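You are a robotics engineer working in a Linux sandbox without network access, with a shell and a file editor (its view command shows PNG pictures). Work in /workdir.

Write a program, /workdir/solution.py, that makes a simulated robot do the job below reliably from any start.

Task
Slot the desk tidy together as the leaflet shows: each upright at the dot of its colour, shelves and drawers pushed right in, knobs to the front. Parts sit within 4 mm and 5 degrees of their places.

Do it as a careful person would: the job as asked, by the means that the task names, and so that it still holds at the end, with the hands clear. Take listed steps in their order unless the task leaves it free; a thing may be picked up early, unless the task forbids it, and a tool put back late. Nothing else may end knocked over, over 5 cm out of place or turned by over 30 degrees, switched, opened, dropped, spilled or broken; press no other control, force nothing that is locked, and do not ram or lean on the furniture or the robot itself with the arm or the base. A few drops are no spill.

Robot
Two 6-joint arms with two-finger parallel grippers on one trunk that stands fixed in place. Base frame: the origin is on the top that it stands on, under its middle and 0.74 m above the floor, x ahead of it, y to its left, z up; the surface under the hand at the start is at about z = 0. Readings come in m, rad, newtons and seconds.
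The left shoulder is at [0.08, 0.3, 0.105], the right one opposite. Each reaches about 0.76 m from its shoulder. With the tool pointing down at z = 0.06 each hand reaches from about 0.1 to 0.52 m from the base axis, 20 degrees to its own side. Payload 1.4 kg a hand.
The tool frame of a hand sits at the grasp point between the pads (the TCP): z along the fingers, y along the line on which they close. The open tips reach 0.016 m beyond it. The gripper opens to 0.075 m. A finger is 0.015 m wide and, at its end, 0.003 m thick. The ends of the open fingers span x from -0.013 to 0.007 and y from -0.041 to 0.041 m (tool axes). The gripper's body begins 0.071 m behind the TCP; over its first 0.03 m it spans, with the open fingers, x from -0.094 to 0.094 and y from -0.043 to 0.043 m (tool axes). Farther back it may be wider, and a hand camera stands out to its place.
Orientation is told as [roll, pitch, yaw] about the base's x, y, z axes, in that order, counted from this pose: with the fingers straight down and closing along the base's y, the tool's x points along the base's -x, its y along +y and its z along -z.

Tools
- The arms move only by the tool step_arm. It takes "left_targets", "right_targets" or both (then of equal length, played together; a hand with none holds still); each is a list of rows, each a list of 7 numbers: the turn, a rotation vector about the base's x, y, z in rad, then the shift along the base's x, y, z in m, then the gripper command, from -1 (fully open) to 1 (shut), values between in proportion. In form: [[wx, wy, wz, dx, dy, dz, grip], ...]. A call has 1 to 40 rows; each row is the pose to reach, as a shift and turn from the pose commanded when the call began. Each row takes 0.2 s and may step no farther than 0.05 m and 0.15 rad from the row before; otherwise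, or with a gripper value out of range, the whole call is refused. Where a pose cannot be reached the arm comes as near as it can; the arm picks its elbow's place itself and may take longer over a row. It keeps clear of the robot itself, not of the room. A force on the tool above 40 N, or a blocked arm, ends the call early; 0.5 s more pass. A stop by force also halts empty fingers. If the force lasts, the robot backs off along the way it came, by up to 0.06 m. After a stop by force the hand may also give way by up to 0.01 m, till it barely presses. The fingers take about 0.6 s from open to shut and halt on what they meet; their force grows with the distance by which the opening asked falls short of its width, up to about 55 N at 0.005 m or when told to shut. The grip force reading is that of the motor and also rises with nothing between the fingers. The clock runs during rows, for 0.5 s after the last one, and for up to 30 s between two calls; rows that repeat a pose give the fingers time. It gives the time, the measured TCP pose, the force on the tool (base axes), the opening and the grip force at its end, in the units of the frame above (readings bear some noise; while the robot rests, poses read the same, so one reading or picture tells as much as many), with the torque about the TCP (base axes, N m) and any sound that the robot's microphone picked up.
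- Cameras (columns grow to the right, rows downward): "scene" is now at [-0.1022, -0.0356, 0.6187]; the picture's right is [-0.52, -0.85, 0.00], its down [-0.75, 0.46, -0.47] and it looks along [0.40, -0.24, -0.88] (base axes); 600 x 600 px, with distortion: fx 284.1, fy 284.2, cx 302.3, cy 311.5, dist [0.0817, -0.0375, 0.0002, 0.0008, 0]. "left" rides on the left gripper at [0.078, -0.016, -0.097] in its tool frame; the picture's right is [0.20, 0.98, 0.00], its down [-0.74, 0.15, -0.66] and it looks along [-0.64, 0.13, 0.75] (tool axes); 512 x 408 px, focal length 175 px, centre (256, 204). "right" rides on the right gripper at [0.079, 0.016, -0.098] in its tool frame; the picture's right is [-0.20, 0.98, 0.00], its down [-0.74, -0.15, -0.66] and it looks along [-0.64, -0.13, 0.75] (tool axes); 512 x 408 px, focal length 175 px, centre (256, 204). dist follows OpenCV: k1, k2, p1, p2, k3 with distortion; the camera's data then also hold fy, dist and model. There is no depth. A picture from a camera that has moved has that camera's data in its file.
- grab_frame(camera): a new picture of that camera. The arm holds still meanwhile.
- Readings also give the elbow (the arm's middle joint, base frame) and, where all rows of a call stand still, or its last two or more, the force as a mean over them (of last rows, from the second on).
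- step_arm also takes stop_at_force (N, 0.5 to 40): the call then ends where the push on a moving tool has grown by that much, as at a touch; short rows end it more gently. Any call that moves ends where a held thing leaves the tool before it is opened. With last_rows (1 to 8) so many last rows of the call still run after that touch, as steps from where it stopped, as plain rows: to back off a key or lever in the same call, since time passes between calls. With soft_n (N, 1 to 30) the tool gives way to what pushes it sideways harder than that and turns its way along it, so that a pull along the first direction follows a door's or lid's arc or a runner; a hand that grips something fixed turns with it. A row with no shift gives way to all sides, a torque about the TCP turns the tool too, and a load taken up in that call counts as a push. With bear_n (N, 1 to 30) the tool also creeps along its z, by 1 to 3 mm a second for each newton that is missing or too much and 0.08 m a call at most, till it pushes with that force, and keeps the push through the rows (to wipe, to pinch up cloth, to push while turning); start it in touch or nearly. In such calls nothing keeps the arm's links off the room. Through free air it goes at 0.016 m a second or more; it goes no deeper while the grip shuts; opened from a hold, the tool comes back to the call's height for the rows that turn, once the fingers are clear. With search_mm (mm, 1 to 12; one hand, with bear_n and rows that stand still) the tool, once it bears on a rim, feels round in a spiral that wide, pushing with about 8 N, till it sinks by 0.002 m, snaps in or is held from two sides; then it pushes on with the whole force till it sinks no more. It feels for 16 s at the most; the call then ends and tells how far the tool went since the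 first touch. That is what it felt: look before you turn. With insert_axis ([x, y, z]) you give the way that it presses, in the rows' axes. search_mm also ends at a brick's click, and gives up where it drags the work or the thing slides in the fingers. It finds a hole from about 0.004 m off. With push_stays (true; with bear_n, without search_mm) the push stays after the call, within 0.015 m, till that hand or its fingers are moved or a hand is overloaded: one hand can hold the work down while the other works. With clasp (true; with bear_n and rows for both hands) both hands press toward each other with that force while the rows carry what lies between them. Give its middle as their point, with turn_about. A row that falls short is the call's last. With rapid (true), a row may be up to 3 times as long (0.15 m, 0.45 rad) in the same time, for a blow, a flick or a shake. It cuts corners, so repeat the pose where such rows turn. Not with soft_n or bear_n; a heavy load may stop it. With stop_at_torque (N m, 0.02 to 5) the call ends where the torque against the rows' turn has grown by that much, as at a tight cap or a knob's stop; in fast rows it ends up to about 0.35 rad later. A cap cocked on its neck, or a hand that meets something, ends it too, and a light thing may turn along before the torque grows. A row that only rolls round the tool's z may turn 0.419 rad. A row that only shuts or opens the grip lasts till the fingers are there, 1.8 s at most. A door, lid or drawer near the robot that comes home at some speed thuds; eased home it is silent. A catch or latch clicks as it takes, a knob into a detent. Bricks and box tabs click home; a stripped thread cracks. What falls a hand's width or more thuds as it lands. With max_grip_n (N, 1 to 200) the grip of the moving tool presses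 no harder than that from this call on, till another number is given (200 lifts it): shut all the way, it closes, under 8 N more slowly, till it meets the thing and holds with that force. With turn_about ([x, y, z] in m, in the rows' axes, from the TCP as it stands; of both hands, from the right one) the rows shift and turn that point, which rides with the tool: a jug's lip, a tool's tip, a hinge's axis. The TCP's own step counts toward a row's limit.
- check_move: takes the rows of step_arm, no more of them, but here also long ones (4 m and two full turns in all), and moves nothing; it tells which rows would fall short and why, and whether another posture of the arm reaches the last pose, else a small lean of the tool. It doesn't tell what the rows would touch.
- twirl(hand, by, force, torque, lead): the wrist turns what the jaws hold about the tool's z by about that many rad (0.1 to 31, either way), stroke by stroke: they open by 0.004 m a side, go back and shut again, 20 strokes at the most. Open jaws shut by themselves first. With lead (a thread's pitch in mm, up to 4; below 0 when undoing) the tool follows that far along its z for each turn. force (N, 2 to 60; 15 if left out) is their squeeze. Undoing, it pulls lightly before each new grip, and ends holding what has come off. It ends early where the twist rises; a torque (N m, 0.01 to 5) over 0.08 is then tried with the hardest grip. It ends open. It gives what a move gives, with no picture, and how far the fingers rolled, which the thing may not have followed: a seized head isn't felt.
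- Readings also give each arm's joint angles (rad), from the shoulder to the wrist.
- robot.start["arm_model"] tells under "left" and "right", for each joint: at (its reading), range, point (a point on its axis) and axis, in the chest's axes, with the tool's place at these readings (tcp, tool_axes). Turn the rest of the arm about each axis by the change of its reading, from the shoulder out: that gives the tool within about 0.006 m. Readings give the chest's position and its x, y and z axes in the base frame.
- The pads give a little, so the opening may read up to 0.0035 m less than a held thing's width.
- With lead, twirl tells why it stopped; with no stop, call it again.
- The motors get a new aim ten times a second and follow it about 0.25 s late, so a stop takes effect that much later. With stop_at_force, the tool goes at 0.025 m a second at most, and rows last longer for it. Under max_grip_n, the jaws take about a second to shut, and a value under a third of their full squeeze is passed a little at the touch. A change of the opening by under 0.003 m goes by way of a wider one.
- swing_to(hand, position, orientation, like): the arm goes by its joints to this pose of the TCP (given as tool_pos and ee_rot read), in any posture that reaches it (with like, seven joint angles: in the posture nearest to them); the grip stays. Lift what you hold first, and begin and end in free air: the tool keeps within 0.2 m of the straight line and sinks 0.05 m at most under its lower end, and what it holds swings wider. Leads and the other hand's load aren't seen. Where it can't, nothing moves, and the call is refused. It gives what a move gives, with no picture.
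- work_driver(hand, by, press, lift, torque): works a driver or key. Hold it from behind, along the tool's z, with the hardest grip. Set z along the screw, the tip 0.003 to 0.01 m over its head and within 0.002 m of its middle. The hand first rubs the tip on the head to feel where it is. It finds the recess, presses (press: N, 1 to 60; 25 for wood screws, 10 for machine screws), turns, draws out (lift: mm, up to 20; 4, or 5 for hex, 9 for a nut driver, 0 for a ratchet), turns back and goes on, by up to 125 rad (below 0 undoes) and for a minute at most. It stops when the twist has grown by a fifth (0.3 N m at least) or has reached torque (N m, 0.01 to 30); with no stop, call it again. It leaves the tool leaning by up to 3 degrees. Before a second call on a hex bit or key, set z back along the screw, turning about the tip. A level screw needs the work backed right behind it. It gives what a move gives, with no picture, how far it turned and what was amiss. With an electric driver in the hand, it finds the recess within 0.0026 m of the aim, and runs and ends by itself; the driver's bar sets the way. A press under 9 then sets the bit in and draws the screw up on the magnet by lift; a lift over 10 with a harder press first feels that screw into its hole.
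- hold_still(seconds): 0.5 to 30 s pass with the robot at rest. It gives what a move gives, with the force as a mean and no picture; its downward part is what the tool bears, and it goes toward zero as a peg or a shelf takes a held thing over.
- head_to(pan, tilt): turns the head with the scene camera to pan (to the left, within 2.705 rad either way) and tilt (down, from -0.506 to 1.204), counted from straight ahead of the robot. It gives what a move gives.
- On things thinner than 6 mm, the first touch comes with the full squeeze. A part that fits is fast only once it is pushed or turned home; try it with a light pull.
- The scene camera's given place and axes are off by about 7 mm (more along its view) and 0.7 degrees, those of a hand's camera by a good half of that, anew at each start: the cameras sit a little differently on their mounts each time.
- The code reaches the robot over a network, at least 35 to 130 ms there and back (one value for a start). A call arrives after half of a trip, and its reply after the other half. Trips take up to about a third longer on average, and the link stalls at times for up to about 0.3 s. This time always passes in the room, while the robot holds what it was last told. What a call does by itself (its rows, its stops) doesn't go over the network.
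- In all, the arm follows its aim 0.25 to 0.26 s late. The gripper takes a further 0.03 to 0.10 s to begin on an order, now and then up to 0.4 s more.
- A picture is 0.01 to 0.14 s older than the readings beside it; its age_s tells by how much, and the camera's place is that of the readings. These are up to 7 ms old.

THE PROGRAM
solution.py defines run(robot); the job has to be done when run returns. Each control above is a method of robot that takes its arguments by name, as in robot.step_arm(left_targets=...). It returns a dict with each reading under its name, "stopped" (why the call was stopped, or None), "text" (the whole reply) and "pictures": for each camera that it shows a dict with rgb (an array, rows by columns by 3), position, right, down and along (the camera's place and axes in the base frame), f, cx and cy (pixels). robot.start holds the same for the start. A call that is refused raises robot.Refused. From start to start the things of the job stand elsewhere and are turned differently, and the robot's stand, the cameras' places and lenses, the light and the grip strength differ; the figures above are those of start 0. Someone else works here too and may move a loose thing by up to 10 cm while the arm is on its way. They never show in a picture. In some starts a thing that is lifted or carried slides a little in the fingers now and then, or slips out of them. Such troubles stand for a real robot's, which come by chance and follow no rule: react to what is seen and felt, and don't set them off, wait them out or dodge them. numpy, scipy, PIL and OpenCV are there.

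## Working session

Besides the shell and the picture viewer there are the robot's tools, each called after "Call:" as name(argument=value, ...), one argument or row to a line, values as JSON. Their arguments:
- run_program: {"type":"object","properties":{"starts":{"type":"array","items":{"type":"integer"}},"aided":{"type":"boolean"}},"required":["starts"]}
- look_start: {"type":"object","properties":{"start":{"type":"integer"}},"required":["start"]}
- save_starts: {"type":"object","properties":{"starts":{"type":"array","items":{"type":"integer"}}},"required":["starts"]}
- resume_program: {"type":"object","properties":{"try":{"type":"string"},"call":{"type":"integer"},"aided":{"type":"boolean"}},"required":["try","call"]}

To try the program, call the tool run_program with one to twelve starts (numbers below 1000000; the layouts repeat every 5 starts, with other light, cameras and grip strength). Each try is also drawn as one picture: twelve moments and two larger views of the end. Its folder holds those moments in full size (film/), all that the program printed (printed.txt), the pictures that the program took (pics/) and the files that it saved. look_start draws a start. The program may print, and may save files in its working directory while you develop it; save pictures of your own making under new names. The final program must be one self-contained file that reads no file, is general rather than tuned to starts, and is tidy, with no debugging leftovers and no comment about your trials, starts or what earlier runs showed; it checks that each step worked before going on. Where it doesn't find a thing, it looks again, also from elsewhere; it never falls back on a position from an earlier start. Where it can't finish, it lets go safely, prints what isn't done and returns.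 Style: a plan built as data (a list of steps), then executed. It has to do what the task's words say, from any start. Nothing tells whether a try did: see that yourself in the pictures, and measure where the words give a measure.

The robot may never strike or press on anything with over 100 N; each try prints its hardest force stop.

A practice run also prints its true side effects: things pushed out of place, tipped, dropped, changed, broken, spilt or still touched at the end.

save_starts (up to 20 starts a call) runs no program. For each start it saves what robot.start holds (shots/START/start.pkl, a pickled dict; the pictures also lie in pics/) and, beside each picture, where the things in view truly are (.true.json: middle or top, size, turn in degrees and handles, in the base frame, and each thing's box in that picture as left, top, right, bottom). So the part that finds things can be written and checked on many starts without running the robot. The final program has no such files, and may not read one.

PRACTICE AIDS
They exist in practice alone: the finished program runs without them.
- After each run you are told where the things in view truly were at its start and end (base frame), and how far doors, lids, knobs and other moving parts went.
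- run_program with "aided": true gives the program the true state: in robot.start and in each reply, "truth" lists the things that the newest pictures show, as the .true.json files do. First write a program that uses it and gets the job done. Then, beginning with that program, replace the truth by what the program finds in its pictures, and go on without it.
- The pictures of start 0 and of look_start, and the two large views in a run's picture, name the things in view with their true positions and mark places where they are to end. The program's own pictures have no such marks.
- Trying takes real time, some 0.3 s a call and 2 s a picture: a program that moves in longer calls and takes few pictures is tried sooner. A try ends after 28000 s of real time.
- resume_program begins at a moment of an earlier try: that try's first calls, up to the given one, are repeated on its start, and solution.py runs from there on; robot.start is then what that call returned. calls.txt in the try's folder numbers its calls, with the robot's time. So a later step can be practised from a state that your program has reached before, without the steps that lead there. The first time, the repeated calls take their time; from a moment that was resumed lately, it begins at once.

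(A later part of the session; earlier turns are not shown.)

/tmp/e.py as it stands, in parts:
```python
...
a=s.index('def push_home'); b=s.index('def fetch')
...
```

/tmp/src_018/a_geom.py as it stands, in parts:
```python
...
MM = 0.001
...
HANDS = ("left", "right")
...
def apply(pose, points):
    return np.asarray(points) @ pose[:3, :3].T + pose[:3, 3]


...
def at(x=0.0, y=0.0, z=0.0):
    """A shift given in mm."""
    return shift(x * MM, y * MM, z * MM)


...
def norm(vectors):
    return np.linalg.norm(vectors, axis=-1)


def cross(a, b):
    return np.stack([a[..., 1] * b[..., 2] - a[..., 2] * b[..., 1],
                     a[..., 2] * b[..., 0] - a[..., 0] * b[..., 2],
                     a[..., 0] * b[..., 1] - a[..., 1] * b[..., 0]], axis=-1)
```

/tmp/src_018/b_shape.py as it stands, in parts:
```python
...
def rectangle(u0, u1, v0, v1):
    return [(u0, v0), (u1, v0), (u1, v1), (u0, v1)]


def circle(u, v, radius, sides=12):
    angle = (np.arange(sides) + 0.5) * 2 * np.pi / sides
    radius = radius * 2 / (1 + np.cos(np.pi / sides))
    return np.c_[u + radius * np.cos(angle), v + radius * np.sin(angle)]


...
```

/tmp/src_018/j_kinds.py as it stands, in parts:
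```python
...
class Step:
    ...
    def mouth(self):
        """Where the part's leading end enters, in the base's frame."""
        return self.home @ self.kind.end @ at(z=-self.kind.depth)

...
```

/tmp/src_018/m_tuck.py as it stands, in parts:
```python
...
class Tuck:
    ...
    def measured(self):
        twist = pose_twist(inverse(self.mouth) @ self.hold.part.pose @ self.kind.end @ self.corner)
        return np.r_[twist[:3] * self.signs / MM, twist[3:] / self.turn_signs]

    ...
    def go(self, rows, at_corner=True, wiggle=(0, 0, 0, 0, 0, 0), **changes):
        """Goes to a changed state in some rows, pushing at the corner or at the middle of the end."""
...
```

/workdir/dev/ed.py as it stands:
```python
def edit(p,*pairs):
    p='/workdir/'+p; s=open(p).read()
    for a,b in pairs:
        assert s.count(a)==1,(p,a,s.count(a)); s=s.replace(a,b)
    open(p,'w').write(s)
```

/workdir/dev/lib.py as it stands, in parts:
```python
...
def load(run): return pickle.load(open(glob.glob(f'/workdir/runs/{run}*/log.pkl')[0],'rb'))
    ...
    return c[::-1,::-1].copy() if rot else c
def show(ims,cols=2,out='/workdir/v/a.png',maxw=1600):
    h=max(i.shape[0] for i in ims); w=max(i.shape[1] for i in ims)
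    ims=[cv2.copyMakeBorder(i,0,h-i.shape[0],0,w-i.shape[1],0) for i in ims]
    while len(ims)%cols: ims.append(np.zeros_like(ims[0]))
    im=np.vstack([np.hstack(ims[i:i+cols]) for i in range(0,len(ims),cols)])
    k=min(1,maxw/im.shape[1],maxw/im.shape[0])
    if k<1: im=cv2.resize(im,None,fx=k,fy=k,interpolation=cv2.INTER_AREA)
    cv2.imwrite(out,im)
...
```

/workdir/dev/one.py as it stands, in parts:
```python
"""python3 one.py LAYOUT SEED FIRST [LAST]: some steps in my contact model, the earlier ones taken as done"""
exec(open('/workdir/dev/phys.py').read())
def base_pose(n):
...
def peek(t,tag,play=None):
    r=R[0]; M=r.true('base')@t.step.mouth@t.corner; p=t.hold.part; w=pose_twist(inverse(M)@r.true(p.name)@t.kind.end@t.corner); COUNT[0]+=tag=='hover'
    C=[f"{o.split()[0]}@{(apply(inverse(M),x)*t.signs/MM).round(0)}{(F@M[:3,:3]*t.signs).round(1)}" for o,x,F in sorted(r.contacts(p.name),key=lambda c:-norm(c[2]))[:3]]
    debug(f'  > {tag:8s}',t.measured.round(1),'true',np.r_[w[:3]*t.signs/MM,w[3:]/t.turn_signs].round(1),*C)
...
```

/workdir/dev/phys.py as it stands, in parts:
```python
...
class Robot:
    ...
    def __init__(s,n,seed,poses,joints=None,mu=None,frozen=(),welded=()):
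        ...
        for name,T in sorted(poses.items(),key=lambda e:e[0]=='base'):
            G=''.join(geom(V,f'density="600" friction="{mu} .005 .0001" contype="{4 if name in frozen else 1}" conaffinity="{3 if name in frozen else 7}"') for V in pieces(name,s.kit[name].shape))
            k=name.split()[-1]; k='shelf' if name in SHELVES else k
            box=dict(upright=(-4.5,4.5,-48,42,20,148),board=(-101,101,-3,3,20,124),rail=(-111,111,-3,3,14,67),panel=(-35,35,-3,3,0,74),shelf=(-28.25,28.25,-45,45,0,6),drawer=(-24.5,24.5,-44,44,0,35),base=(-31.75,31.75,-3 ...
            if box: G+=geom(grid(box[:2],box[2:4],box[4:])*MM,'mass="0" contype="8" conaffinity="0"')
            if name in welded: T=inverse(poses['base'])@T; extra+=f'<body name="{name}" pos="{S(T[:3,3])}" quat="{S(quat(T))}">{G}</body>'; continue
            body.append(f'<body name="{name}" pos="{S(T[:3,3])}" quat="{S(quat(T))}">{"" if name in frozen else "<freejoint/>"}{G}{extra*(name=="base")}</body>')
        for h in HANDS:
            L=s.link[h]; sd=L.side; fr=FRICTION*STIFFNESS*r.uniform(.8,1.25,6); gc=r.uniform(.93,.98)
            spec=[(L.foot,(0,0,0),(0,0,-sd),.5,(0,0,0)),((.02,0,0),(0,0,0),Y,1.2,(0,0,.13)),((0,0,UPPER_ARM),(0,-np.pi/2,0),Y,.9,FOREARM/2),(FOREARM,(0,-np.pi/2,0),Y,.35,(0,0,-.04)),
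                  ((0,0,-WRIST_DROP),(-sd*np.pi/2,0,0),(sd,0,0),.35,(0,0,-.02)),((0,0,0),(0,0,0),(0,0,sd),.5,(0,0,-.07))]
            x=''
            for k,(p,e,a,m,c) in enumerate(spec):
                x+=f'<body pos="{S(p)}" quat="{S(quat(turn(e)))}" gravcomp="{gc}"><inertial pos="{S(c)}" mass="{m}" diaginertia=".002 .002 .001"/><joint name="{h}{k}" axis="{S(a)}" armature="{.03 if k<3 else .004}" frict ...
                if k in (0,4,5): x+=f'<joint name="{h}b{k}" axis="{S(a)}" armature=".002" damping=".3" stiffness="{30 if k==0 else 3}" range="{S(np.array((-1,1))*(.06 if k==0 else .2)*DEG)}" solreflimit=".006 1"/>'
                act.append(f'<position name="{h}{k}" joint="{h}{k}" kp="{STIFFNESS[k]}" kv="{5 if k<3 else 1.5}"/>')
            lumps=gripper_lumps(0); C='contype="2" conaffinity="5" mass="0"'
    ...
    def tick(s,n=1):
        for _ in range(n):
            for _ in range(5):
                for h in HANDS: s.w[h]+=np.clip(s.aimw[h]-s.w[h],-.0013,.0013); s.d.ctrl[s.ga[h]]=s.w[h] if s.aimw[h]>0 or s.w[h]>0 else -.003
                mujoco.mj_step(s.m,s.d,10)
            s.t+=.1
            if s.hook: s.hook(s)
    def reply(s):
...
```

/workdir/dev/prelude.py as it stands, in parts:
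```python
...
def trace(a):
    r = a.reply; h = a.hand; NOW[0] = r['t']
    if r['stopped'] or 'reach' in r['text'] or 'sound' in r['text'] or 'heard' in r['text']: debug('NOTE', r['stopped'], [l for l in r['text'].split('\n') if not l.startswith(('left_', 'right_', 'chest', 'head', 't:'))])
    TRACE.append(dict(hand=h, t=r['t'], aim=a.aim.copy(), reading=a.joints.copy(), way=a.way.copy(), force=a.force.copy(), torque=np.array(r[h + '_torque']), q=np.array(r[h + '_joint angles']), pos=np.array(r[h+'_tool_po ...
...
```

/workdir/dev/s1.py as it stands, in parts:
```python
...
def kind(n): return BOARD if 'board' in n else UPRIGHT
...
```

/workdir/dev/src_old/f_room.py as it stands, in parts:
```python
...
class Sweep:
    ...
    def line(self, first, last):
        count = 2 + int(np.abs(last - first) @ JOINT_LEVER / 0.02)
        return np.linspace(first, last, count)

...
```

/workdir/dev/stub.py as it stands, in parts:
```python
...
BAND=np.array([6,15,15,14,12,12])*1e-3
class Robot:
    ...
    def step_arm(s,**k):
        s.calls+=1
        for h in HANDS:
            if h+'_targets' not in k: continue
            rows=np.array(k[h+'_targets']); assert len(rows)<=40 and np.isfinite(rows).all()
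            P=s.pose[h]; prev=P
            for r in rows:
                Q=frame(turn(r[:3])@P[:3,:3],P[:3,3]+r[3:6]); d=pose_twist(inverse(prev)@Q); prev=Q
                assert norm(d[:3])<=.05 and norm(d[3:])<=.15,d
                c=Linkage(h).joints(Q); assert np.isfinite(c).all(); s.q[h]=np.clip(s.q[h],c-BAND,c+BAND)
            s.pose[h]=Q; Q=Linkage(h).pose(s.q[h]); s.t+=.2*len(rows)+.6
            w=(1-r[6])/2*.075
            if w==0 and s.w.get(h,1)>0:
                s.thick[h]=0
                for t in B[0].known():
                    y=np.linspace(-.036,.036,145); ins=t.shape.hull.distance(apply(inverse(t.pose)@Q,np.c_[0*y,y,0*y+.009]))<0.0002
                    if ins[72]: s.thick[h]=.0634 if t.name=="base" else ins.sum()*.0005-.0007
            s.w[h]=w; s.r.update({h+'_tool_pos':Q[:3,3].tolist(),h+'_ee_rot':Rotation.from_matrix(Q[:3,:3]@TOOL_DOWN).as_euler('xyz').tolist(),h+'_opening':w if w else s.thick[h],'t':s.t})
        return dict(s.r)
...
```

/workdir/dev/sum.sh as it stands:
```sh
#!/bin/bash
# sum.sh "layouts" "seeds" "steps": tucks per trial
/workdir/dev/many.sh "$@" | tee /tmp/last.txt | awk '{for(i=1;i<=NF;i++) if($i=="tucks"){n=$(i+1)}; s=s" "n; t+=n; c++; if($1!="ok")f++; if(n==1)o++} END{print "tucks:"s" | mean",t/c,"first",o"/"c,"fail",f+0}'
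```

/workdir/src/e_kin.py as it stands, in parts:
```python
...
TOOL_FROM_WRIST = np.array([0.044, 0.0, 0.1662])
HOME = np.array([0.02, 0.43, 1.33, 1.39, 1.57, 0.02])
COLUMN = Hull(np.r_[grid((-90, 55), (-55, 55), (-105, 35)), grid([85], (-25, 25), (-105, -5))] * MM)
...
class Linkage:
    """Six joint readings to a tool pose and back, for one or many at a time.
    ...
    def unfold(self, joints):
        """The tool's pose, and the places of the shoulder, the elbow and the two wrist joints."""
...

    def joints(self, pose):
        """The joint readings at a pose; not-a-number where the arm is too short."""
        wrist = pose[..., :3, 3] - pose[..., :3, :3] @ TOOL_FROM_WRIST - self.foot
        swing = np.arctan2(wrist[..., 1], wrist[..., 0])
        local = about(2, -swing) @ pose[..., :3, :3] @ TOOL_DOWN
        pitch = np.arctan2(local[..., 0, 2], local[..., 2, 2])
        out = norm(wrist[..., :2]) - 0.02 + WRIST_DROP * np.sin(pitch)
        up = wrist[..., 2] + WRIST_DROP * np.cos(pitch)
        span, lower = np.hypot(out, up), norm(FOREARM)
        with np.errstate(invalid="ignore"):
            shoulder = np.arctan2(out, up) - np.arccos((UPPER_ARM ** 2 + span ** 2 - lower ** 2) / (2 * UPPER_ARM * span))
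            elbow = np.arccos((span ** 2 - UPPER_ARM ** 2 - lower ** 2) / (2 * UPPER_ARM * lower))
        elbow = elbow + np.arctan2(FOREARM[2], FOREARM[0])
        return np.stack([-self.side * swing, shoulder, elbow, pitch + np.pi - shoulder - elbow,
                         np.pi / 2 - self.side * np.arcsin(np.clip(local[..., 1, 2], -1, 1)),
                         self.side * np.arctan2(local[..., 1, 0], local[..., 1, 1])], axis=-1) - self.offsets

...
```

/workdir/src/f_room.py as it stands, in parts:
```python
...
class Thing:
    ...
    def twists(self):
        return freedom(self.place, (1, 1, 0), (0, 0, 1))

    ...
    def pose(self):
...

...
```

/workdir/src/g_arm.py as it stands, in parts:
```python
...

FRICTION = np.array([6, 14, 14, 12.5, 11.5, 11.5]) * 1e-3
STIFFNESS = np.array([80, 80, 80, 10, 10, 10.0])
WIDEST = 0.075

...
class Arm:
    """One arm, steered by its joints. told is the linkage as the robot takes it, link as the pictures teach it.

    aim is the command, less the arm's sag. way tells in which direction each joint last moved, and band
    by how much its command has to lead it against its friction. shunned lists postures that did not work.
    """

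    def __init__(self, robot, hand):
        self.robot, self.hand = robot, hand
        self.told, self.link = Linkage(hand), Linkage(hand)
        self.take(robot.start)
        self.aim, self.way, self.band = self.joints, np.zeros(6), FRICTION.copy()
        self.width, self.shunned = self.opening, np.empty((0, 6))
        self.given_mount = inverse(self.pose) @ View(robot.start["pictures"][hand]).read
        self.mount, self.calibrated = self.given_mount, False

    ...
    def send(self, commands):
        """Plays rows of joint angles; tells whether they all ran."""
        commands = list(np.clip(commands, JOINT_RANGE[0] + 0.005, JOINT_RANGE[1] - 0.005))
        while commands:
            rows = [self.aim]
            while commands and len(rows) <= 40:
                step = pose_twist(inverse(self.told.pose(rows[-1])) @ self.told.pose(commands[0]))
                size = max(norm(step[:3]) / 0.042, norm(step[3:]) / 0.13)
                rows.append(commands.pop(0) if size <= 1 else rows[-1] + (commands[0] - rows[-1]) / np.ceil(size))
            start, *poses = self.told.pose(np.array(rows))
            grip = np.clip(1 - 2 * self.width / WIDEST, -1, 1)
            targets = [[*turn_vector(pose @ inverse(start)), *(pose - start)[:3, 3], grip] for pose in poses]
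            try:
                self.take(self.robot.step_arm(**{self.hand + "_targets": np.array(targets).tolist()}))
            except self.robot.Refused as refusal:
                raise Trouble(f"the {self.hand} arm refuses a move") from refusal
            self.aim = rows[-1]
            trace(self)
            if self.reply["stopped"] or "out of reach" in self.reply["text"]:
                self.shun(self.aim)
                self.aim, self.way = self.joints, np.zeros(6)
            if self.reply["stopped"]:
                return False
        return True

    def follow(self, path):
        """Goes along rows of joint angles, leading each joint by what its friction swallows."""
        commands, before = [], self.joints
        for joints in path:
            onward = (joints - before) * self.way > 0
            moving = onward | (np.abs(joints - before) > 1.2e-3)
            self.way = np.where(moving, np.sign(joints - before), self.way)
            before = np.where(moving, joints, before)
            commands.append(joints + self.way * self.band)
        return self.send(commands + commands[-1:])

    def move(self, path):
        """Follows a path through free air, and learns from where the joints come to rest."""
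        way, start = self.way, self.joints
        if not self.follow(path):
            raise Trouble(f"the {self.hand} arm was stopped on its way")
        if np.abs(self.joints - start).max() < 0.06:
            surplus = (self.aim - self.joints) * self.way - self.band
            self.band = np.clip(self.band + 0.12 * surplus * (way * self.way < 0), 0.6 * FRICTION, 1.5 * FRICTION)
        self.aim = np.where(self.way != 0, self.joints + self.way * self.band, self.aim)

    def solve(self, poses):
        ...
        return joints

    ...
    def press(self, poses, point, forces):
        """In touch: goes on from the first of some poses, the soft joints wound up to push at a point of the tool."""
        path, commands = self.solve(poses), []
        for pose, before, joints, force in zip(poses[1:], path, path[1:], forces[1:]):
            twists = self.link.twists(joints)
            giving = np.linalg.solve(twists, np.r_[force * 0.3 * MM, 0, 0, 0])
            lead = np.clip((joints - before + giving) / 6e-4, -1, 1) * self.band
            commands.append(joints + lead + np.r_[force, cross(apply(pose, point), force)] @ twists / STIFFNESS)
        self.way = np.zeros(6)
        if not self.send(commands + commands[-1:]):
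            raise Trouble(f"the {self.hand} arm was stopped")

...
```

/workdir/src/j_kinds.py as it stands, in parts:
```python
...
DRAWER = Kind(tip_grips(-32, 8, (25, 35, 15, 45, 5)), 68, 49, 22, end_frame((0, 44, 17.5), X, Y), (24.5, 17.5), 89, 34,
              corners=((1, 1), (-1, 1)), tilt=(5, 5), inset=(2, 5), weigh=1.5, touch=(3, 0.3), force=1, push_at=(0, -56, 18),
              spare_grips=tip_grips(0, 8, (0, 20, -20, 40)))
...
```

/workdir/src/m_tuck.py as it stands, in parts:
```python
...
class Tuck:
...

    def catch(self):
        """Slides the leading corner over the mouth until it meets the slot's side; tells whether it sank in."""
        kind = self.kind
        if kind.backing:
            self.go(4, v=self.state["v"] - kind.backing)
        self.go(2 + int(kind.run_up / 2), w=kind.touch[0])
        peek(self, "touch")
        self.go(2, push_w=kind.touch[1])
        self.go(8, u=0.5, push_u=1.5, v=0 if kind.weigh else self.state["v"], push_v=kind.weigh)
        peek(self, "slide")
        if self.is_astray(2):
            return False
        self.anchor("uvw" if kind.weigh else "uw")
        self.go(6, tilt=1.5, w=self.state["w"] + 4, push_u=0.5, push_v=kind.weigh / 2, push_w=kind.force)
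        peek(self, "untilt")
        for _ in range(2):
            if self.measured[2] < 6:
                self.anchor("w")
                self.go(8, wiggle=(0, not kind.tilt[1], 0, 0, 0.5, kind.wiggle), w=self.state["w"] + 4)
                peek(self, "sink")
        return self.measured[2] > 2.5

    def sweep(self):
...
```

```bash
cd /workdir; cat > dev/c7.py <<'EOF'
exec(open('/workdir/dev/lib.py').read())
np.set_printoptions(precision=1,suppress=True,linewidth=170)
T=pickle.load(open(f'/workdir/runs/018_start14/trace.pkl','rb')); L=Linkage('right'); prev=None
for e in T:
    if e['hand']!='right': continue
    q=e['reading']; P=L.pose(q); J=L.twists(q); W=np.r_[e['force'],e['torque']+cross(P[:3,3],e['force'])]; lead=-(W@J)/STIFFNESS*1000
    if 378<e['t']<397 or 406<e['t']<424: print(round(e['t'],1),'dq',(q-prev['reading'])[:4]*1000,'aim-q',(e['aim']-q)[:4]*1000,'torque lead',lead[:4])
    prev=e
EOF
python3 dev/c7.py
```

```text
378.4 dq [-405.5  481.  -425.3 -313.5] aim-q [-10.3  10.8 -13.  -22.7] torque lead [ -3.3  -9.9 -19.1 -99.4]
380.6 dq [-54.9  65.5 -32.6 -50.4] aim-q [ -2.5  10.9 -20.8 -10. ] torque lead [  -1.7  -10.3  -22.3 -126.1]
382.0 dq [ -0.6  -1.4  12.2 -18.3] aim-q [-1.2 13.3 13.3 -5.2] torque lead [-8.4  5.4  4.   4.2]
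383.0 dq [ 3.4  8.5 -3.5 13.7] aim-q [  2.6   4.8 -14.4   8.1] torque lead [   0.1  -10.5  -21.2 -110. ]
384.1 dq [ 0.1 -1.1 -2.6 -4.1] aim-q [  2.4 -11.9 -11.6 -14.2] torque lead [ -0.   -7.2 -10.2 -47.5]
385.1 dq [-1.1  0.   0.2 -3.4] aim-q [  3.6 -12.3  18.7 -10.9] torque lead [-0.9  2.7  6.7 37.6]
386.5 dq [ 2.5 -0.1 12.2 -1.4] aim-q [  6.  -17.9  14.1 -16.8] torque lead [-3.5  2.1  8.9 55. ]
387.6 dq [ 0.6 -1.7  0.6 -8.5] aim-q [  5.4 -16.2 -17.8  -8.3] torque lead [  1.7 -18.8 -11.3  -1.2]
388.6 dq [ 1.9 -1.6  0.5  4.7] aim-q [  3.5 -14.7 -18.6  13.1] torque lead [  1.9 -13.3 -10.1 -12.5]
389.6 dq [ -0.3 -10.2  -3.2   3.4] aim-q [  3.8  -4.4 -15.5   9.7] torque lead [  2.1 -14.4 -10.3 -11.2]
391.2 dq [ -4.3   3.8 -15.9   1.1] aim-q [ -9.7  27.4 -20.5   4.3] torque lead [ -3.1 -10.8 -16.7 -76.3]
393.0 dq [  0.   -2.2  31.6 -37.2] aim-q [-6.2 20.3  9.9 -9. ] torque lead [-2.   2.8  7.9 44.1]
394.2 dq [-0.   1.6  2.3  0.7] aim-q [-6.2 26.2 14.1  3.7] torque lead [ 0.7  2.5  4.8 23.4]
396.6 dq [-11.8   0.5  10.6   3.2] aim-q [-11.3   8.   19.4  29.2] torque lead [-8.3  7.4 11.5 52.1]
406.1 dq [ -0.8   0.3 -36.1  31.4] aim-q [  0.8  11.2 -23.4  23. ] torque lead [ -3.2 -12.2 -14.3 -52. ]
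407.7 dq [  90.3  141.8 -246.1  194. ] aim-q [ 2.4 31.9 -7.1 11.8] torque lead [   5.9  -12.5  -21.1 -115.1]
408.9 dq [-0.1 27.6 -1.5  6.9] aim-q [  2.5   4.3  26.3 -21.1] torque lead [ 4.   5.1  2.6 -5.7]
410.5 dq [  0.6  -3.   40.6 -28.7] aim-q [  3.4 -13.5   6.1  -9.2] torque lead [ 0.4  2.   8.8 58.5]
411.5 dq [-1.1 -0.1 -2.5 -0.9] aim-q [  4.5 -14.  -25.8  19.8] torque lead [  4.4 -13.3 -11.7 -28.5]
412.5 dq [  0.3   0.6 -13.9   8.8] aim-q [  4.2 -14.5 -12.8  11.6] torque lead [  3.9  -8.3 -10.3 -42.9]
414.1 dq [ 0.9 -1.5  5.1 -4.1] aim-q [  3.2 -14.6  16.2 -11. ] torque lead [ -5.4   4.   15.9 111.1]
415.1 dq [-1.  -0.5 -6.2  8.1] aim-q [  4.2 -14.1 -13.8   9.9] torque lead [  1.4 -16.  -10.9  -7. ]
416.1 dq [ 0.9 -4.5  5.2 -6.4] aim-q [  3.3  -9.6  16.4 -11.6] torque lead [ -4.4  -0.3  13.4 112.1]
417.8 dq [ -8.1   1.7 -31.6   9.8] aim-q [ -6.5  25.  -11.2   8. ] torque lead [   0.7  -15.7  -22.2 -108. ]
419.6 dq [  0.5  -1.4  45.5 -39.5] aim-q [ -3.5   2.7  14.1 -11.5] torque lead [-7.1  2.5 13.2 93.6]
420.8 dq [ 1.8  0.6  1.6 -1.2] aim-q [-5.2 16.1 17.8 -5.6] torque lead [-1.7 -2.7  1.6 24.6]
423.2 dq [  5.1   6.3 -30.2   3. ] aim-q [  5.2  34.4 -10.1 -13.7] torque lead [  5.9  -3.5 -13.3 -96.2]
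```

```bash
cd /workdir; sed -n 100,104p runs/018_start14/calls.txt | cut -c1-400; ls runs/018_start14 | head -40; ls runs
```

```text
100 191.8 s step_arm
101 192.8 s step_arm
102 193.8 s step_arm
103 194.8 s step_arm
104 196.4 s step_arm
calls.txt
debug.txt
film
film.png
log.pkl
pics
printed.txt
solution.py
state0.pkl
state1.pkl
state10.pkl
state11.pkl
state12.pkl
state13.pkl
state14.pkl
state2.pkl
state3.pkl
state4.pkl
state5.pkl
state6.pkl
state7.pkl
state8.pkl
state9.pkl
trace.pkl
003_start2
004_start4
005_start4
006_start4
007_start3
008_start3
009_start3
010_start3
011_start3
012_start3
013_start2
013_start3
014_start0
014_start2
014_start3
014_start4
014_start6
015_start0
015_start2
015_start3
015_start4
015_start6
016_start0
016_start2
016_start3
016_start4
016_start6
016_start7
016_start8
016_start9
018_start11
018_start12
018_start13
018_start14
018_start20
```

```bash
cd /workdir; cat > dev/c8.py <<'EOF'
exec(open('/workdir/dev/lib.py').read())
np.set_printoptions(precision=1,suppress=True,linewidth=170)
def series(run,hand):
    T=[e for e in pickle.load(open(f'/workdir/runs/{run}/trace.pkl','rb')) if e['hand']==hand]
    band=FRICTION.copy(); aim=T[0]['aim']; q=T[0]['reading']; way=np.zeros(6); lead=np.zeros(6); out=[]; 
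    for e in T[1:]:
        d=e['aim']-aim; dq=e['reading']-q; lead=lead+d-dq; same=np.abs(d).max()<2e-4; aim=e['aim']; q=e['reading']
        if e['way'].any() and not same:
            if np.abs(dq).max()<.06: band=np.clip(band+.12*((aim-q)*e['way']-band)*(way*e['way']<0),.6*FRICTION,1.5*FRICTION)
            aim=np.where(e['way']!=0,q+e['way']*band,aim)
        way=e['way']; out.append(dict(t=e['t'],d=d,dq=dq,lead=lead,q=q,free=e['way'].any(),band=band))
    return out
if __name__=='__main__':
    S=series(sys.argv[1],sys.argv[2]); t0,t1=map(float,sys.argv[3:5]); L0=None
    for s in S:
        if t0<s['t']<t1:
            if L0 is None: L0=s['lead']
            print(round(s['t'],1),'F' if s['free'] else 'p',' | '.join('%6.1f %6.1f %6.1f'%(s['d'][j]*1e3,s['dq'][j]*1e3,(s['lead']-L0)[j]*1e3) for j in (1,2,3,4)))
    print(s['band']*1000)
EOF
python3 dev/c8.py 018_start14 right 378 440
```

```text
378.4 F  482.9  481.0    0.0 | -422.6 -425.3    0.0 | -349.8 -313.5    0.0 |  -90.8  -71.2    0.0
380.6 F   67.5   65.5    2.0 |  -37.6  -32.6   -5.1 |  -46.9  -50.4    3.5 |  -16.4  -16.0   -0.4
382.0 F    2.9   -1.4    6.4 |   41.1   12.2   23.9 |  -10.0  -18.3   11.9 |   -1.3   -2.2    0.6
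383.0 F    4.4    8.5    2.2 |  -33.2   -3.5   -5.9 |   35.4   13.7   33.5 |    0.9    0.8    0.7
384.1 F  -21.9   -1.1  -18.6 |    1.0   -2.6   -2.2 |  -31.2   -4.1    6.5 |    0.1   -0.6    1.4
385.1 F   -3.0    0.0  -21.6 |   34.2    0.2   31.8 |   -1.3   -3.4    8.6 |    0.8   -0.8    3.0
386.5 F   -8.8   -0.1  -30.3 |   10.6   12.2   30.2 |   -5.1   -1.4    4.8 |   25.6    6.6   22.0
387.6 F   -8.7   -1.7  -37.2 |  -33.0    0.6   -3.4 |   -3.8   -8.5    9.6 |   -0.4    4.3   17.3
388.6 F   -7.0   -1.6  -42.6 |   -2.2    0.5   -6.0 |   30.8    4.7   35.7 |  -24.1   -3.0   -3.8
389.6 F   -5.4  -10.2  -37.8 |   -2.7   -3.2   -5.6 |    0.0    3.4   32.4 |   -1.8   -7.6    2.0
391.2 p   40.5    3.8   -1.1 |  -20.5  -15.9  -10.1 |   -7.7    1.1   23.6 |    0.6    3.1   -0.5
393.0 p   -9.3   -2.2   -8.2 |   62.0   31.6   20.3 |  -50.4  -37.2   10.3 |    9.8    0.0    9.4
394.2 p    7.5    1.6   -2.3 |    6.4    2.3   24.4 |   13.3    0.7   23.0 |   -0.8    0.2    8.3
396.6 p  -17.6    0.5  -20.5 |   15.9   10.6   29.7 |   28.6    3.2   48.5 |   17.6   -0.6   26.4
398.6 p   94.5   65.3    8.7 | -134.9  -99.0   -6.2 |   91.9  102.8   37.6 |   83.5   89.4   20.5
401.0 p  -18.5    5.3  -15.1 |   29.6   -8.8   32.3 |  -23.9   10.1    3.7 |  -19.8    3.1   -2.4
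403.5 p    0.0    3.2  -18.2 |   -0.6   -4.3   35.9 |    0.6    1.9    2.4 |    0.0   -2.5    0.1
404.5 p  -10.3    0.7  -29.2 |  -25.5   -2.9   13.3 |   16.9    2.2   17.1 |   11.7    0.1   11.8
406.1 F   12.2    0.3  -17.4 |  -62.4  -36.1  -13.0 |   56.6   31.4   42.3 |    0.1   -0.3   12.2
407.7 F  164.5  141.8    5.3 | -237.2 -246.1   -4.2 |  192.8  194.0   41.1 |  134.6  123.1   23.7
408.9 F   22.7   27.6    0.4 |   40.8   -1.5   38.1 |  -27.3    6.9    6.9 |    2.0    3.2   22.5
410.5 F  -25.8   -3.0  -22.4 |   29.5   40.6   27.1 |  -23.9  -28.7   11.7 |  -23.6   -1.5    0.4
411.5 F   -4.3   -0.1  -26.6 |  -45.5   -2.5  -15.9 |   32.9   -0.9   45.5 |   -2.3   -2.8    0.9
412.5 F   -4.2    0.6  -31.4 |   -8.6  -13.9  -10.5 |    5.7    8.8   42.4 |    0.4    0.8    0.6
414.1 F   -6.3   -1.5  -36.2 |   39.5    5.1   23.9 |  -29.8   -4.1   16.7 |   -1.7   -0.4   -0.8
415.1 F   -4.8   -0.5  -40.5 |  -38.0   -6.2   -7.9 |   32.3    8.1   40.9 |   -1.4   -1.3   -0.9
416.1 F   -4.3   -4.5  -40.4 |   39.1    5.2   26.0 |  -31.8   -6.4   15.5 |   -0.1   -0.0   -1.0
417.8 p   36.5    1.7   -5.6 |  -60.1  -31.6   -2.5 |   31.3    9.8   37.0 |   -3.5   -4.2   -0.2
419.6 p  -23.6   -1.4  -27.9 |   70.7   45.5   22.7 |  -58.9  -39.5   17.5 |   10.2    0.0    9.9
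420.8 p   13.9    0.6  -14.5 |    5.3    1.6   26.4 |    4.7   -1.2   23.4 |   -7.5    1.1    1.4
423.2 p   24.6    6.3    3.8 |  -58.1  -30.2   -1.4 |   -5.1    3.0   15.3 |  -19.2  -19.4    1.6
424.2 p  -34.4    1.5  -32.1 |   10.1   -5.5   14.2 |   13.7    4.8   24.1 |    7.6    0.6    8.6
425.9 F   18.8   -1.7  -11.6 |  -74.2  -54.3   -5.7 |   62.1   45.6   40.7 |    0.6    0.0    9.2
427.7 F -258.8 -230.3  -40.1 |  429.4  392.7   30.9 | -326.3 -288.1    2.4 | -201.3 -179.8  -12.2
428.7 F   -9.0  -10.0  -39.1 |    1.9    3.4   29.5 |  -11.3  -14.8    5.9 |  -11.3  -19.9   -3.6
430.1 F   -1.0   -0.5  -39.6 |   19.6   16.4   32.7 |  -17.6  -15.2    3.6 |   28.5    2.5   22.4
431.5 F   -2.2   -2.1  -39.6 |    9.9   11.4   31.2 |   -9.1   -8.9    3.3 |   14.6   19.5   17.5
432.5 F   -0.1   -1.2  -38.4 |  -36.2    0.3   -5.3 |   -0.2   -3.4    6.5 |  -26.5   -1.4   -7.7
434.1 p   37.8    1.4   -2.1 |  -22.7  -23.8   -4.2 |   25.4    8.2   23.7 |   -8.7  -20.3    3.9
435.9 p   -9.4   -0.4  -11.0 |   65.1   37.5   23.5 |  -50.9  -34.8    7.5 |   11.1    1.4   13.6
437.2 p    7.3    1.9   -5.6 |    6.4    0.2   29.7 |   13.4    0.7   20.2 |   -0.8   -0.9   13.7
439.6 p  -18.2   -1.3  -22.6 |   15.8    7.2   38.4 |   28.6    5.4   43.5 |   16.2    0.9   29.0
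[ 6.7 21.  21.  18.8 10.5 17.2]
```

```bash
cd /workdir; cat > dev/c9.py <<'EOF'
exec(open('/workdir/dev/c8.py').read().split("if __name__")[0])
rows=[]
for run in ('018_start11','018_start12','018_start13','018_start14'):
  for hand in HANDS:
    S=series(run,hand); line=[]
    for j in range(6):
        last=None; B=[]
        for s in S:
            if last is not None and np.abs(s['q']-last['q']).max()>.12: last=None
            if s['free'] and abs(s['dq'][j])>3e-3 and s['dq'][j]*s['d'][j]>0:
                if last is not None and last['dq'][j]*s['dq'][j]<0:
                    b=(s['lead'][j]-last['lead'][j])*np.sign(s['dq'][j])/2*1e3; B.append(b); rows.append((run[-2:],hand,j,b,s['q']))
                last=s
        line.append('%4.1f±%3.1f(%d)'%(np.median(B),np.std(B),len(B)))
    print(run[-2:],hand[0],*line)
for j in (1,2,3):
    R=[r for r in rows if r[2]==j]; b=np.array([r[3] for r in R]); Q=np.array([r[4] for r in R]); P,pl=Linkage('left').unfold(Q)
    lever=norm((pl[:,3]-pl[:,j-1])[:,:2]) if j<3 else np.abs(np.sin(Q[:,1]+Q[:,2]+Q[:,3]))
    A=np.c_[np.ones(len(b)),lever]; c=np.linalg.lstsq(A,b,rcond=None)[0]; print(j,c,np.std(b),np.std(b-A@c),np.percentile(lever,[5,50,95])*100)
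EOF
python3 dev/c9.py
```

```text
11 l  3.3±5.6(42) 14.3±5.2(31) 15.2±5.6(39) 11.9±4.9(44)  8.4±2.4(33) 10.8±1.6(34)
11 r  2.8±2.2(76) 14.0±6.8(73) 15.0±5.4(102) 13.4±3.6(115) 10.5±4.1(80)  9.1±3.1(80)
12 l  3.4±1.7(31) 15.4±4.3(32) 16.5±4.8(37) 13.1±3.8(45)  8.8±10.9(28) 10.5±3.3(40)
12 r  4.0±1.9(43) 10.2±5.7(34) 14.8±3.2(59) 14.2±3.8(70) 11.0±2.9(56)  9.4±2.5(46)
13 l  5.2±3.3(41) 14.8±4.7(50) 15.0±3.2(42) 12.1±3.7(62) 10.9±4.2(28) 10.4±2.9(39)
13 r  3.1±2.0(49) 12.6±5.0(30) 15.7±5.5(59) 14.4±4.4(60) 12.2±4.3(45)  9.1±2.4(42)
14 l  3.2±1.5(29) 13.4±5.4(39) 14.1±3.8(47) 11.1±3.8(55) 11.3±7.7(36)  8.6±2.5(34)
14 r  3.9±81.0(59) 19.4±22.9(37) 14.3±35.0(97) 12.6±51.1(74) 10.6±2.7(53)  7.8±127.8(55)
1 [ 0.7 52.1] 9.665511223387021 8.530059149241003 [13.6 26.5 41.6]
2 [12.1 12. ] 16.28429963924407 16.28108090731619 [21.2 26.5 30. ]
3 [13.7 -0. ] 19.63214076181281 19.632139955520767 [ 0.9 30.7 69.7]
```

```bash
cd /workdir; cat > dev/c10.py <<'EOF'
exec(open('/workdir/dev/c8.py').read().split("if __name__")[0])
import matplotlib; matplotlib.use('Agg'); import matplotlib.pyplot as plt
rows=[]
for run in ('018_start11','018_start12','018_start13','018_start14'):
  for hand in HANDS:
    S=[s for s in series(run,hand) if s['t']<1800]
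    for j in range(6):
        last=None
        for s in S:
            if last is not None and (np.abs(s['q']-last['q']).max()>.12 or not s['free']): last=None
            if s['free'] and abs(s['dq'][j])>3e-3 and s['dq'][j]*s['d'][j]>0:
                if last is not None and last['dq'][j]*s['dq'][j]<0:
                    rows.append((run[-2:],hand,j,(s['lead'][j]-last['lead'][j])*np.sign(s['dq'][j])/2*1e3,s['q']))
                last=s
fig,ax=plt.subplots(2,3,figsize=(15,8)); L=Linkage('left')
for j in range(6):
    for k,(r,h) in enumerate(product(('11','12','13','14'),HANDS)):
        R=[x for x in rows if x[:3]==(r,h,j)]; b=np.array([x[3] for x in R]); Q=np.array([x[4] for x in R]); P,pl=L.unfold(Q)
        pts=np.concatenate([(pl[:,:1]+pl[:,1:2])/2,(pl[:,1:2]+pl[:,2:3])/2,(pl[:,2:3]+pl[:,3:])/2,(P@at(-30,0,-100))[:,None,:3,3]],1); m=np.array([1.2,.9,.5,.9])
        tau=[]
        for q,p in zip(Q,pts):
            J=L.twists(q)[:,j]; tau.append(sum(-9.81*mm*(J[:3]+cross(J[3:],x))[2] for mm,x in list(zip(m,p))[min(max(j-1,0),3):]))
        ax.flat[j].plot(np.abs(tau),b,'o' if h=='left' else '^',ms=4,label=r+h[0]); ax.flat[j].set_ylim(0,30); ax.flat[j].set_title(f'j{j+1}')
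ax.flat[0].legend(); plt.tight_layout(); plt.savefig('/workdir/v/a.png',dpi=90)
EOF
python3 dev/c10.py
```

```text
Traceback (most recent call last):
  File "/workdir/dev/c10.py", line 2, in <module>
    import matplotlib; matplotlib.use('Agg'); import matplotlib.pyplot as plt
    ^^^^^^^^^^^^^^^^^
ModuleNotFoundError: No module named 'matplotlib'
```

View /workdir/v/a.png

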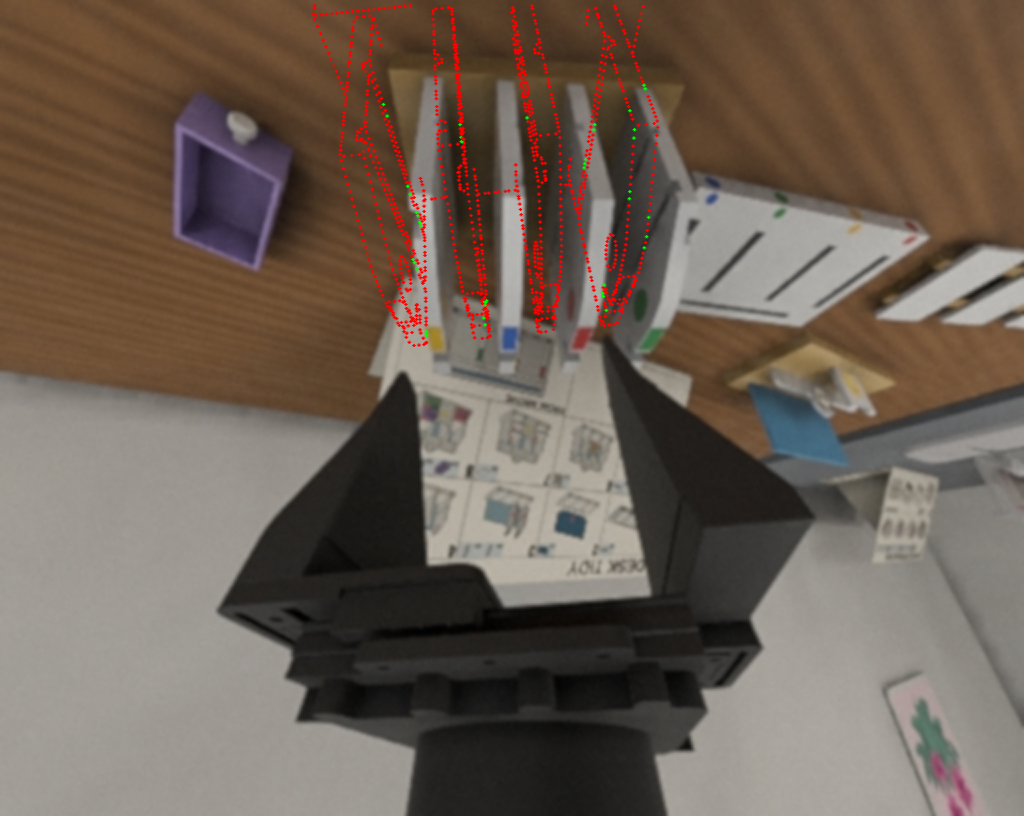

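```bash
cd /workdir; python3 - <<'EOF'
s=open('dev/c10.py').read()
s=s.replace("import matplotlib; matplotlib.use('Agg'); import matplotlib.pyplot as plt\n","")
s=s.replace("fig,ax=plt.subplots(2,3,figsize=(15,8)); L","ims=[np.full((400,500,3),255,np.uint8) for _ in range(6)]; COL=[(0,0,255),(0,128,255),(0,160,0),(0,220,160),(255,0,0),(255,160,0),(200,0,200),(0,0,0)]; DATA={}; L")
s=s[:s.index("        ax.flat[j].plot")]+'''        top=(1,10,6,2,2,1)[j]; DATA[r,h,j]=(np.abs(tau),b)
        for x,y in zip(np.abs(tau),b): cv2.circle(ims[j],(int(x/top*500),int(400-y/30*400)),3,COL[k],-1)
        cv2.putText(ims[j],f'j{j+1} x to {top} Nm, y to 30',(10,20),0,.6,(0,0,0)); cv2.rectangle(ims[j],(0,0),(499,399),(0,0,0))
        for y in (10,20): cv2.line(ims[j],(0,int(400-y/30*400)),(500,int(400-y/30*400)),(200,200,200))
show(ims,3)
for j in (1,2,3):
    x,b=(np.concatenate([v[i] for k,v in DATA.items() if k[2]==j]) for i in (0,1)); A=np.c_[np.ones(len(b)),x]; w=np.ones(len(b))
    for _ in range(20): c=np.linalg.lstsq(A*w[:,None],b*w,rcond=None)[0]; w=1/np.sqrt(1+((b-A@c)/2)**2)
    print(j,c,np.median(abs(b-A@c)),np.median(abs(b-np.median(b))),[round(np.median(v[1]/(c[0]+c[1]*v[0])),2) for k,v in DATA.items() if k[2]==j])
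'''
open('dev/c10.py','w').write(s)
EOF
python3 dev/c10.py
```

```text
1 [6.5 1.7] 1.8371579512592149 3.470202977079035 [0.93, 1.01, 1.04, 0.91, 0.96, 1.05, 0.96, 1.06]
2 [9.2 1.2] 2.1927118979297973 2.154755504614192 [1.05, 0.94, 1.12, 0.99, 1.03, 1.04, 0.96, 0.95]
3 [11.4  3.8] 1.7955720363010474 1.9936290655648836 [0.97, 0.89, 1.09, 1.09, 1.0, 1.04, 0.91, 0.97]
```

View /workdir/v/a.png

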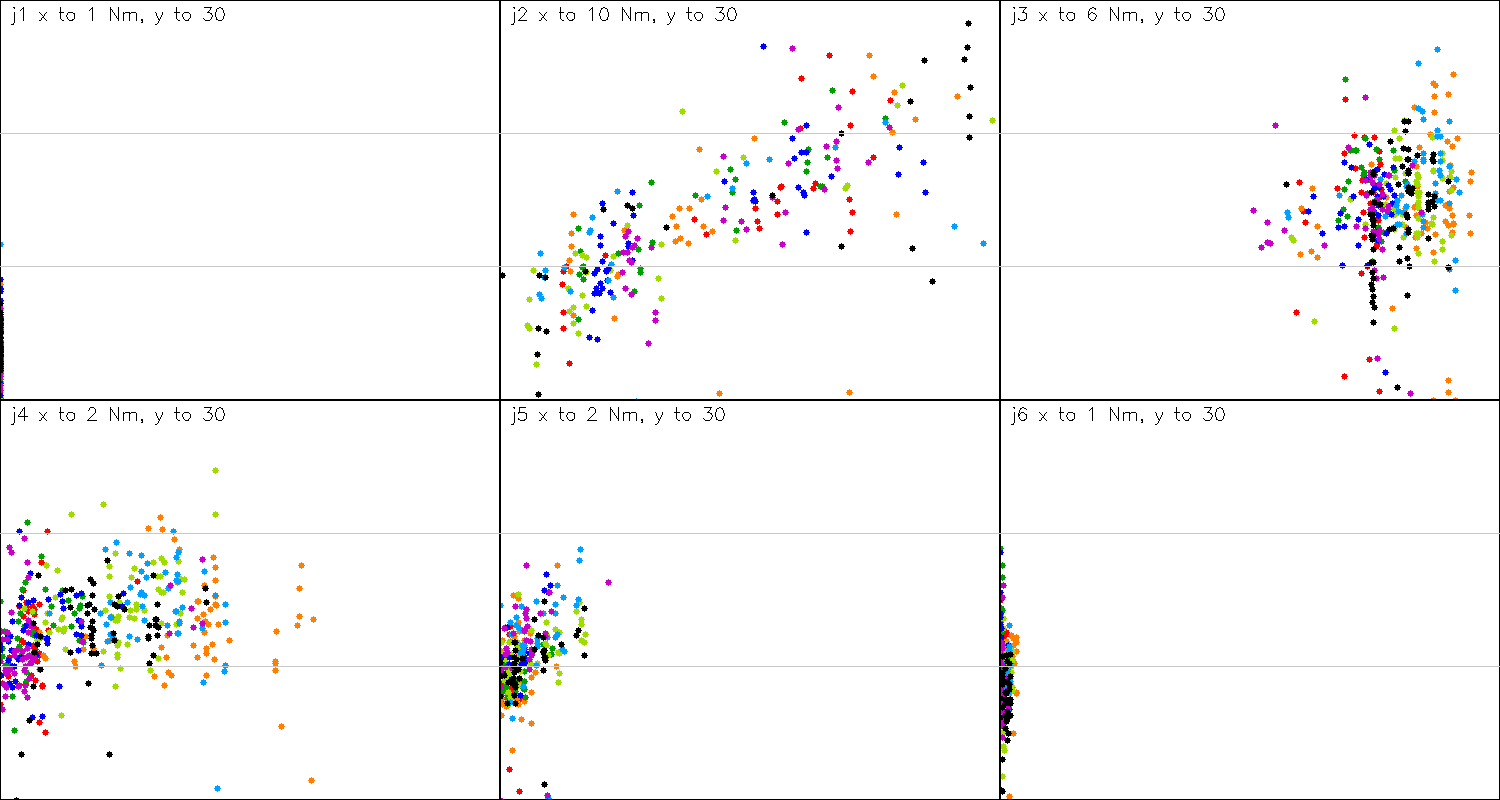

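```bash
cd /workdir; cat > dev/c11.py <<'EOF'
exec(open('/workdir/dev/c10.py').read().split("ims=[")[0])
from scipy.optimize import least_squares
R=rows; J=np.array([r[2] for r in R]); b=np.array([r[3] for r in R]); Lk={h:Linkage(h) for h in HANDS}
P=np.array([Lk[r[1]].pose(r[4]) for r in R]); TW=np.array([Lk[r[1]].twists(r[4])[:,r[2]] for r in R]); Q=np.array([r[4] for r in R])
def model(p,full=False):
    c=P[:,:3,:3]@np.array([p[0],0,p[1]])*MM+P[:,:3,3]; lever=-(TW[:,:3]+cross(TW[:,3:],c))[:,2]+(J==1)*p[2]*np.sin(Q[:,1])
    return p[3:9][J]+np.r_[0,p[9],p[9],p[10],p[10],p[10]][J]*np.abs(lever)
s=least_squares(lambda p:model(p)-b,np.r_[-30,-100,.1,3.5,6,6,10,10,10,30,50],loss='cauchy',f_scale=2); print(s.x*1.0)
e=b-model(s.x)
for j in range(6): print(j,np.median(abs(e[J==j])).round(2),np.median(abs(b[J==j]-np.median(b[J==j]))).round(2),[round(np.median(e[[r[:3]==(a,h,j) for r in R]]),1) for a in ('11','12','13','14') for h in HANDS])
EOF
python3 dev/c11.py
```

```text
[ -56.5 -106.8    0.3    3.5    8.1    8.4   11.1    9.7    9.5   23.3   41.8]
0 0.92 0.86 [-0.2, -0.4, -0.3, 0.2, 1.4, -0.5, -0.3, 0.4]
1 1.8 3.47 [-0.5, -0.0, 0.4, -1.1, -0.4, 0.7, -0.1, 0.2]
2 2.13 2.15 [0.8, -1.3, 1.7, -0.5, 0.6, 0.3, -0.1, -0.7]
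3 1.76 1.99 [-0.4, -1.8, 1.0, 0.9, 0.1, 0.7, -0.8, -0.6]
4 1.41 1.68 [-1.9, -0.5, -1.4, 0.5, 0.1, 1.3, 1.1, -0.6]
5 1.42 1.38 [1.3, -0.2, 1.0, -0.5, 0.8, -0.6, -1.0, -2.0]
```

```bash
cd /workdir; cat > dev/p_tmp.py <<'EOF'
from ed import edit
edit('src/e_kin.py',
('''HOME = np.array''','''HAND_WEIGHT_AT = np.array([-0.056, 0.0, -0.107, 1.0])
FRICTION = np.array([3.5, 8.1, 8.4, 11.1, 9.7, 9.5]) * 1e-3
FRICTION_PER_LEVER = np.array([0, 23.5, 23.5, 42, 42, 42]) * 1e-3
STIFFNESS = np.array([80, 80, 80, 10, 10, 10.0])
HOME = np.array'''),
('''    def joints(self, pose):''','''    def levers(self, joints, point):
        """How a point of the tool moves for a small turn of each joint (columns)."""
        twists = self.twists(joints)
        return twists[:3] + cross(twists[3:].T, apply(self.pose(joints), point)).T

    def friction(self, joints):
        """By how much each joint's command has to lead it: the more, the more of the arm's weight it bears."""
        poses, places = self.unfold(joints + 1e-6 * np.eye(7, 6))
        heights = poses[:, 2] @ HAND_WEIGHT_AT + 1.1 * places[:, 1, 2]
        return FRICTION + FRICTION_PER_LEVER * np.abs(heights[:6] - heights[6]) / 1e-6

    def joints(self, pose):'''))
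edit('src/g_arm.py',
('''FRICTION = np.array([6, 14, 14, 12.5, 11.5, 11.5]) * 1e-3
STIFFNESS = np.array([80, 80, 80, 10, 10, 10.0])
''',''),
('''    aim is the command, less the arm's sag. way tells in which direction each joint last moved, and band
    by how much its command has to lead it against its friction. shunned lists postures that did not work.
''','''    aim is the command, less the arm's sag. way tells in which direction each joint last moved, and
    shunned lists postures that did not work.
'''),
('''        self.aim, self.way, self.band = self.joints, np.zeros(6), FRICTION.copy()
''','''        self.aim, self.way = self.joints, np.zeros(6)
'''),
('commands.append(joints + self.way * self.band)','commands.append(joints + self.way * self.link.friction(joints))'),
('''        """Follows a path through free air, and learns from where the joints come to rest."""
        way, start = self.way, self.joints
''','''        """Follows a path through free air, and learns the sag from where the joints come to rest."""
'''),
('''        if np.abs(self.joints - start).max() < 0.06:
            surplus = (self.aim - self.joints) * self.way - self.band
            self.band = np.clip(self.band + 0.12 * surplus * (way * self.way < 0), 0.6 * FRICTION, 1.5 * FRICTION)
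''',''),
('self.joints + self.way * self.band, self.aim)','self.joints + self.way * self.link.friction(self.joints), self.aim)'),
('''        for pose, before, joints, force in zip(poses[1:], path, path[1:], forces[1:]):
            twists = self.link.twists(joints)
            giving = np.linalg.solve(twists, np.r_[force * 0.3 * MM, 0, 0, 0])
            lead = np.clip((joints - before + giving) / 6e-4, -1, 1) * self.band
            commands.append(joints + lead + np.r_[force, cross(apply(pose, point), force)] @ twists / STIFFNESS)
''','''        for before, joints, force in zip(path, path[1:], forces[1:]):
            giving = np.linalg.solve(self.link.twists(joints), np.r_[force * 0.3 * MM, 0, 0, 0])
            lead = np.clip((joints - before + giving) / 6e-4, -1, 1) * self.link.friction(joints)
            commands.append(joints + lead + force @ self.link.levers(joints, point) / STIFFNESS)
'''))
edit('src/j_kinds.py',('tilt=(5, 5), inset=(2, 5), weigh=1.5, touch=(3, 0.3)','tilt=(6, 6), inset=(2, 5), weigh=0.8, touch=(4, 0.6)'))
edit('src/m_tuck.py',
('''    def catch(self):''','''    def lifting(self, push_u, push_v):
        """By how many newtons a sideways push at the corner takes it off the mouth, the joints being soft."""
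        arm, point = self.hold.arm, (self.hold.part.seat @ self.kind.end @ self.corner)[:3, 3]
        levers = (self.mouth[:3, :3] * self.signs).T @ arm.link.levers(arm.joints, point)
        giving = levers / STIFFNESS @ levers[2]
        return max(-giving[:2] @ (push_u, push_v) / giving[2], 0)

    def catch(self):'''),
('''        self.go(8, u=0.5, push_u=1.5, v=0 if kind.weigh else self.state["v"], push_v=kind.weigh)
''','''        for _ in range(2):
            if (short := kind.touch[0] - self.measured[2]) > 3:
                self.go(3, w=self.state["w"] + short - 1.5)
                peek(self, "lower")
        self.go(8, u=0.5, v=0 if kind.weigh else self.state["v"], push_u=1.5, push_v=kind.weigh,
                push_w=kind.touch[1] + self.lifting(1.5, kind.weigh) * (kind.touch[1] > 0))
'''))
edit('dev/phys.py',
("fr=FRICTION*STIFFNESS*r.uniform(.8,1.25,6);","s.fr=getattr(s,'fr',{}); s.fr[h]=r.uniform(.87,1.15,6); fr=FRICTION*STIFFNESS;"),
("""        for _ in range(n):
            for _ in range(5):
""","""        for _ in range(n):
            for h in HANDS:
                q=s.d.qpos[s.qa[h]]; wav=1+.18*np.sin(q*(311,423,387,251,277,199)+np.arange(6))
                s.m.dof_frictionloss[[s.m.joint(f'{h}{k}').dofadr[0] for k in range(6)]]=s.link[h].friction(q)*STIFFNESS*s.fr[h]*wav
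            for _ in range(5):
"""))
edit('dev/stub.py',("s.q[h]=np.clip(s.q[h],c-BAND,c+BAND)","BAND=Linkage(h).friction(c)*1.05; s.q[h]=np.clip(s.q[h],c-BAND,c+BAND)"))
EOF
python3 dev/p_tmp.py; mkdir -p /tmp/src_old; cp src/*.py /tmp/src_old/; python3 - <<'EOF'
# the old controller on the new contact model, for comparison
import re
s=open('/tmp/src_old/g_arm.py').read()
s=s.replace('self.link.friction(self.joints)','OLD').replace('self.link.friction(joints)','OLD').replace('WIDEST =','OLD=np.array([3.6,10,15,14,10,9])*1e-3\nWIDEST =')
open('/tmp/src_old/g_arm.py','w').write(s)
s=open('/tmp/src_old/m_tuck.py').read().replace(') > 3:',') > 300:').replace('* (kind.touch[1] > 0)','* 0')
open('/tmp/src_old/m_tuck.py','w').write(s)
EOF
export BIAS=0.8 QUICK=1; time SRC=/tmp/src_old dev/sum.sh "6 2 4" "1 2 3" "3 5 6";  dev/sum.sh "6 2 4" "1 2 3" "3 5 6"
```

```text
tucks: 2 5 2 2 3 1 2 1 1 1 2 1 1 5 1 2 2 1 8 2 1 1 1 3 1 1 1 | mean 2 first 14/27 fail 1
tucks: 1 2 1 1 1 2 1 1 1 1 1 1 8 4 1 1 1 2 1 5 1 1 1 1 1 1 1 | mean 1.62963 first 21/27 fail 1
real	4m18.907s
user	8m30.128s
sys	0m2.354s
```

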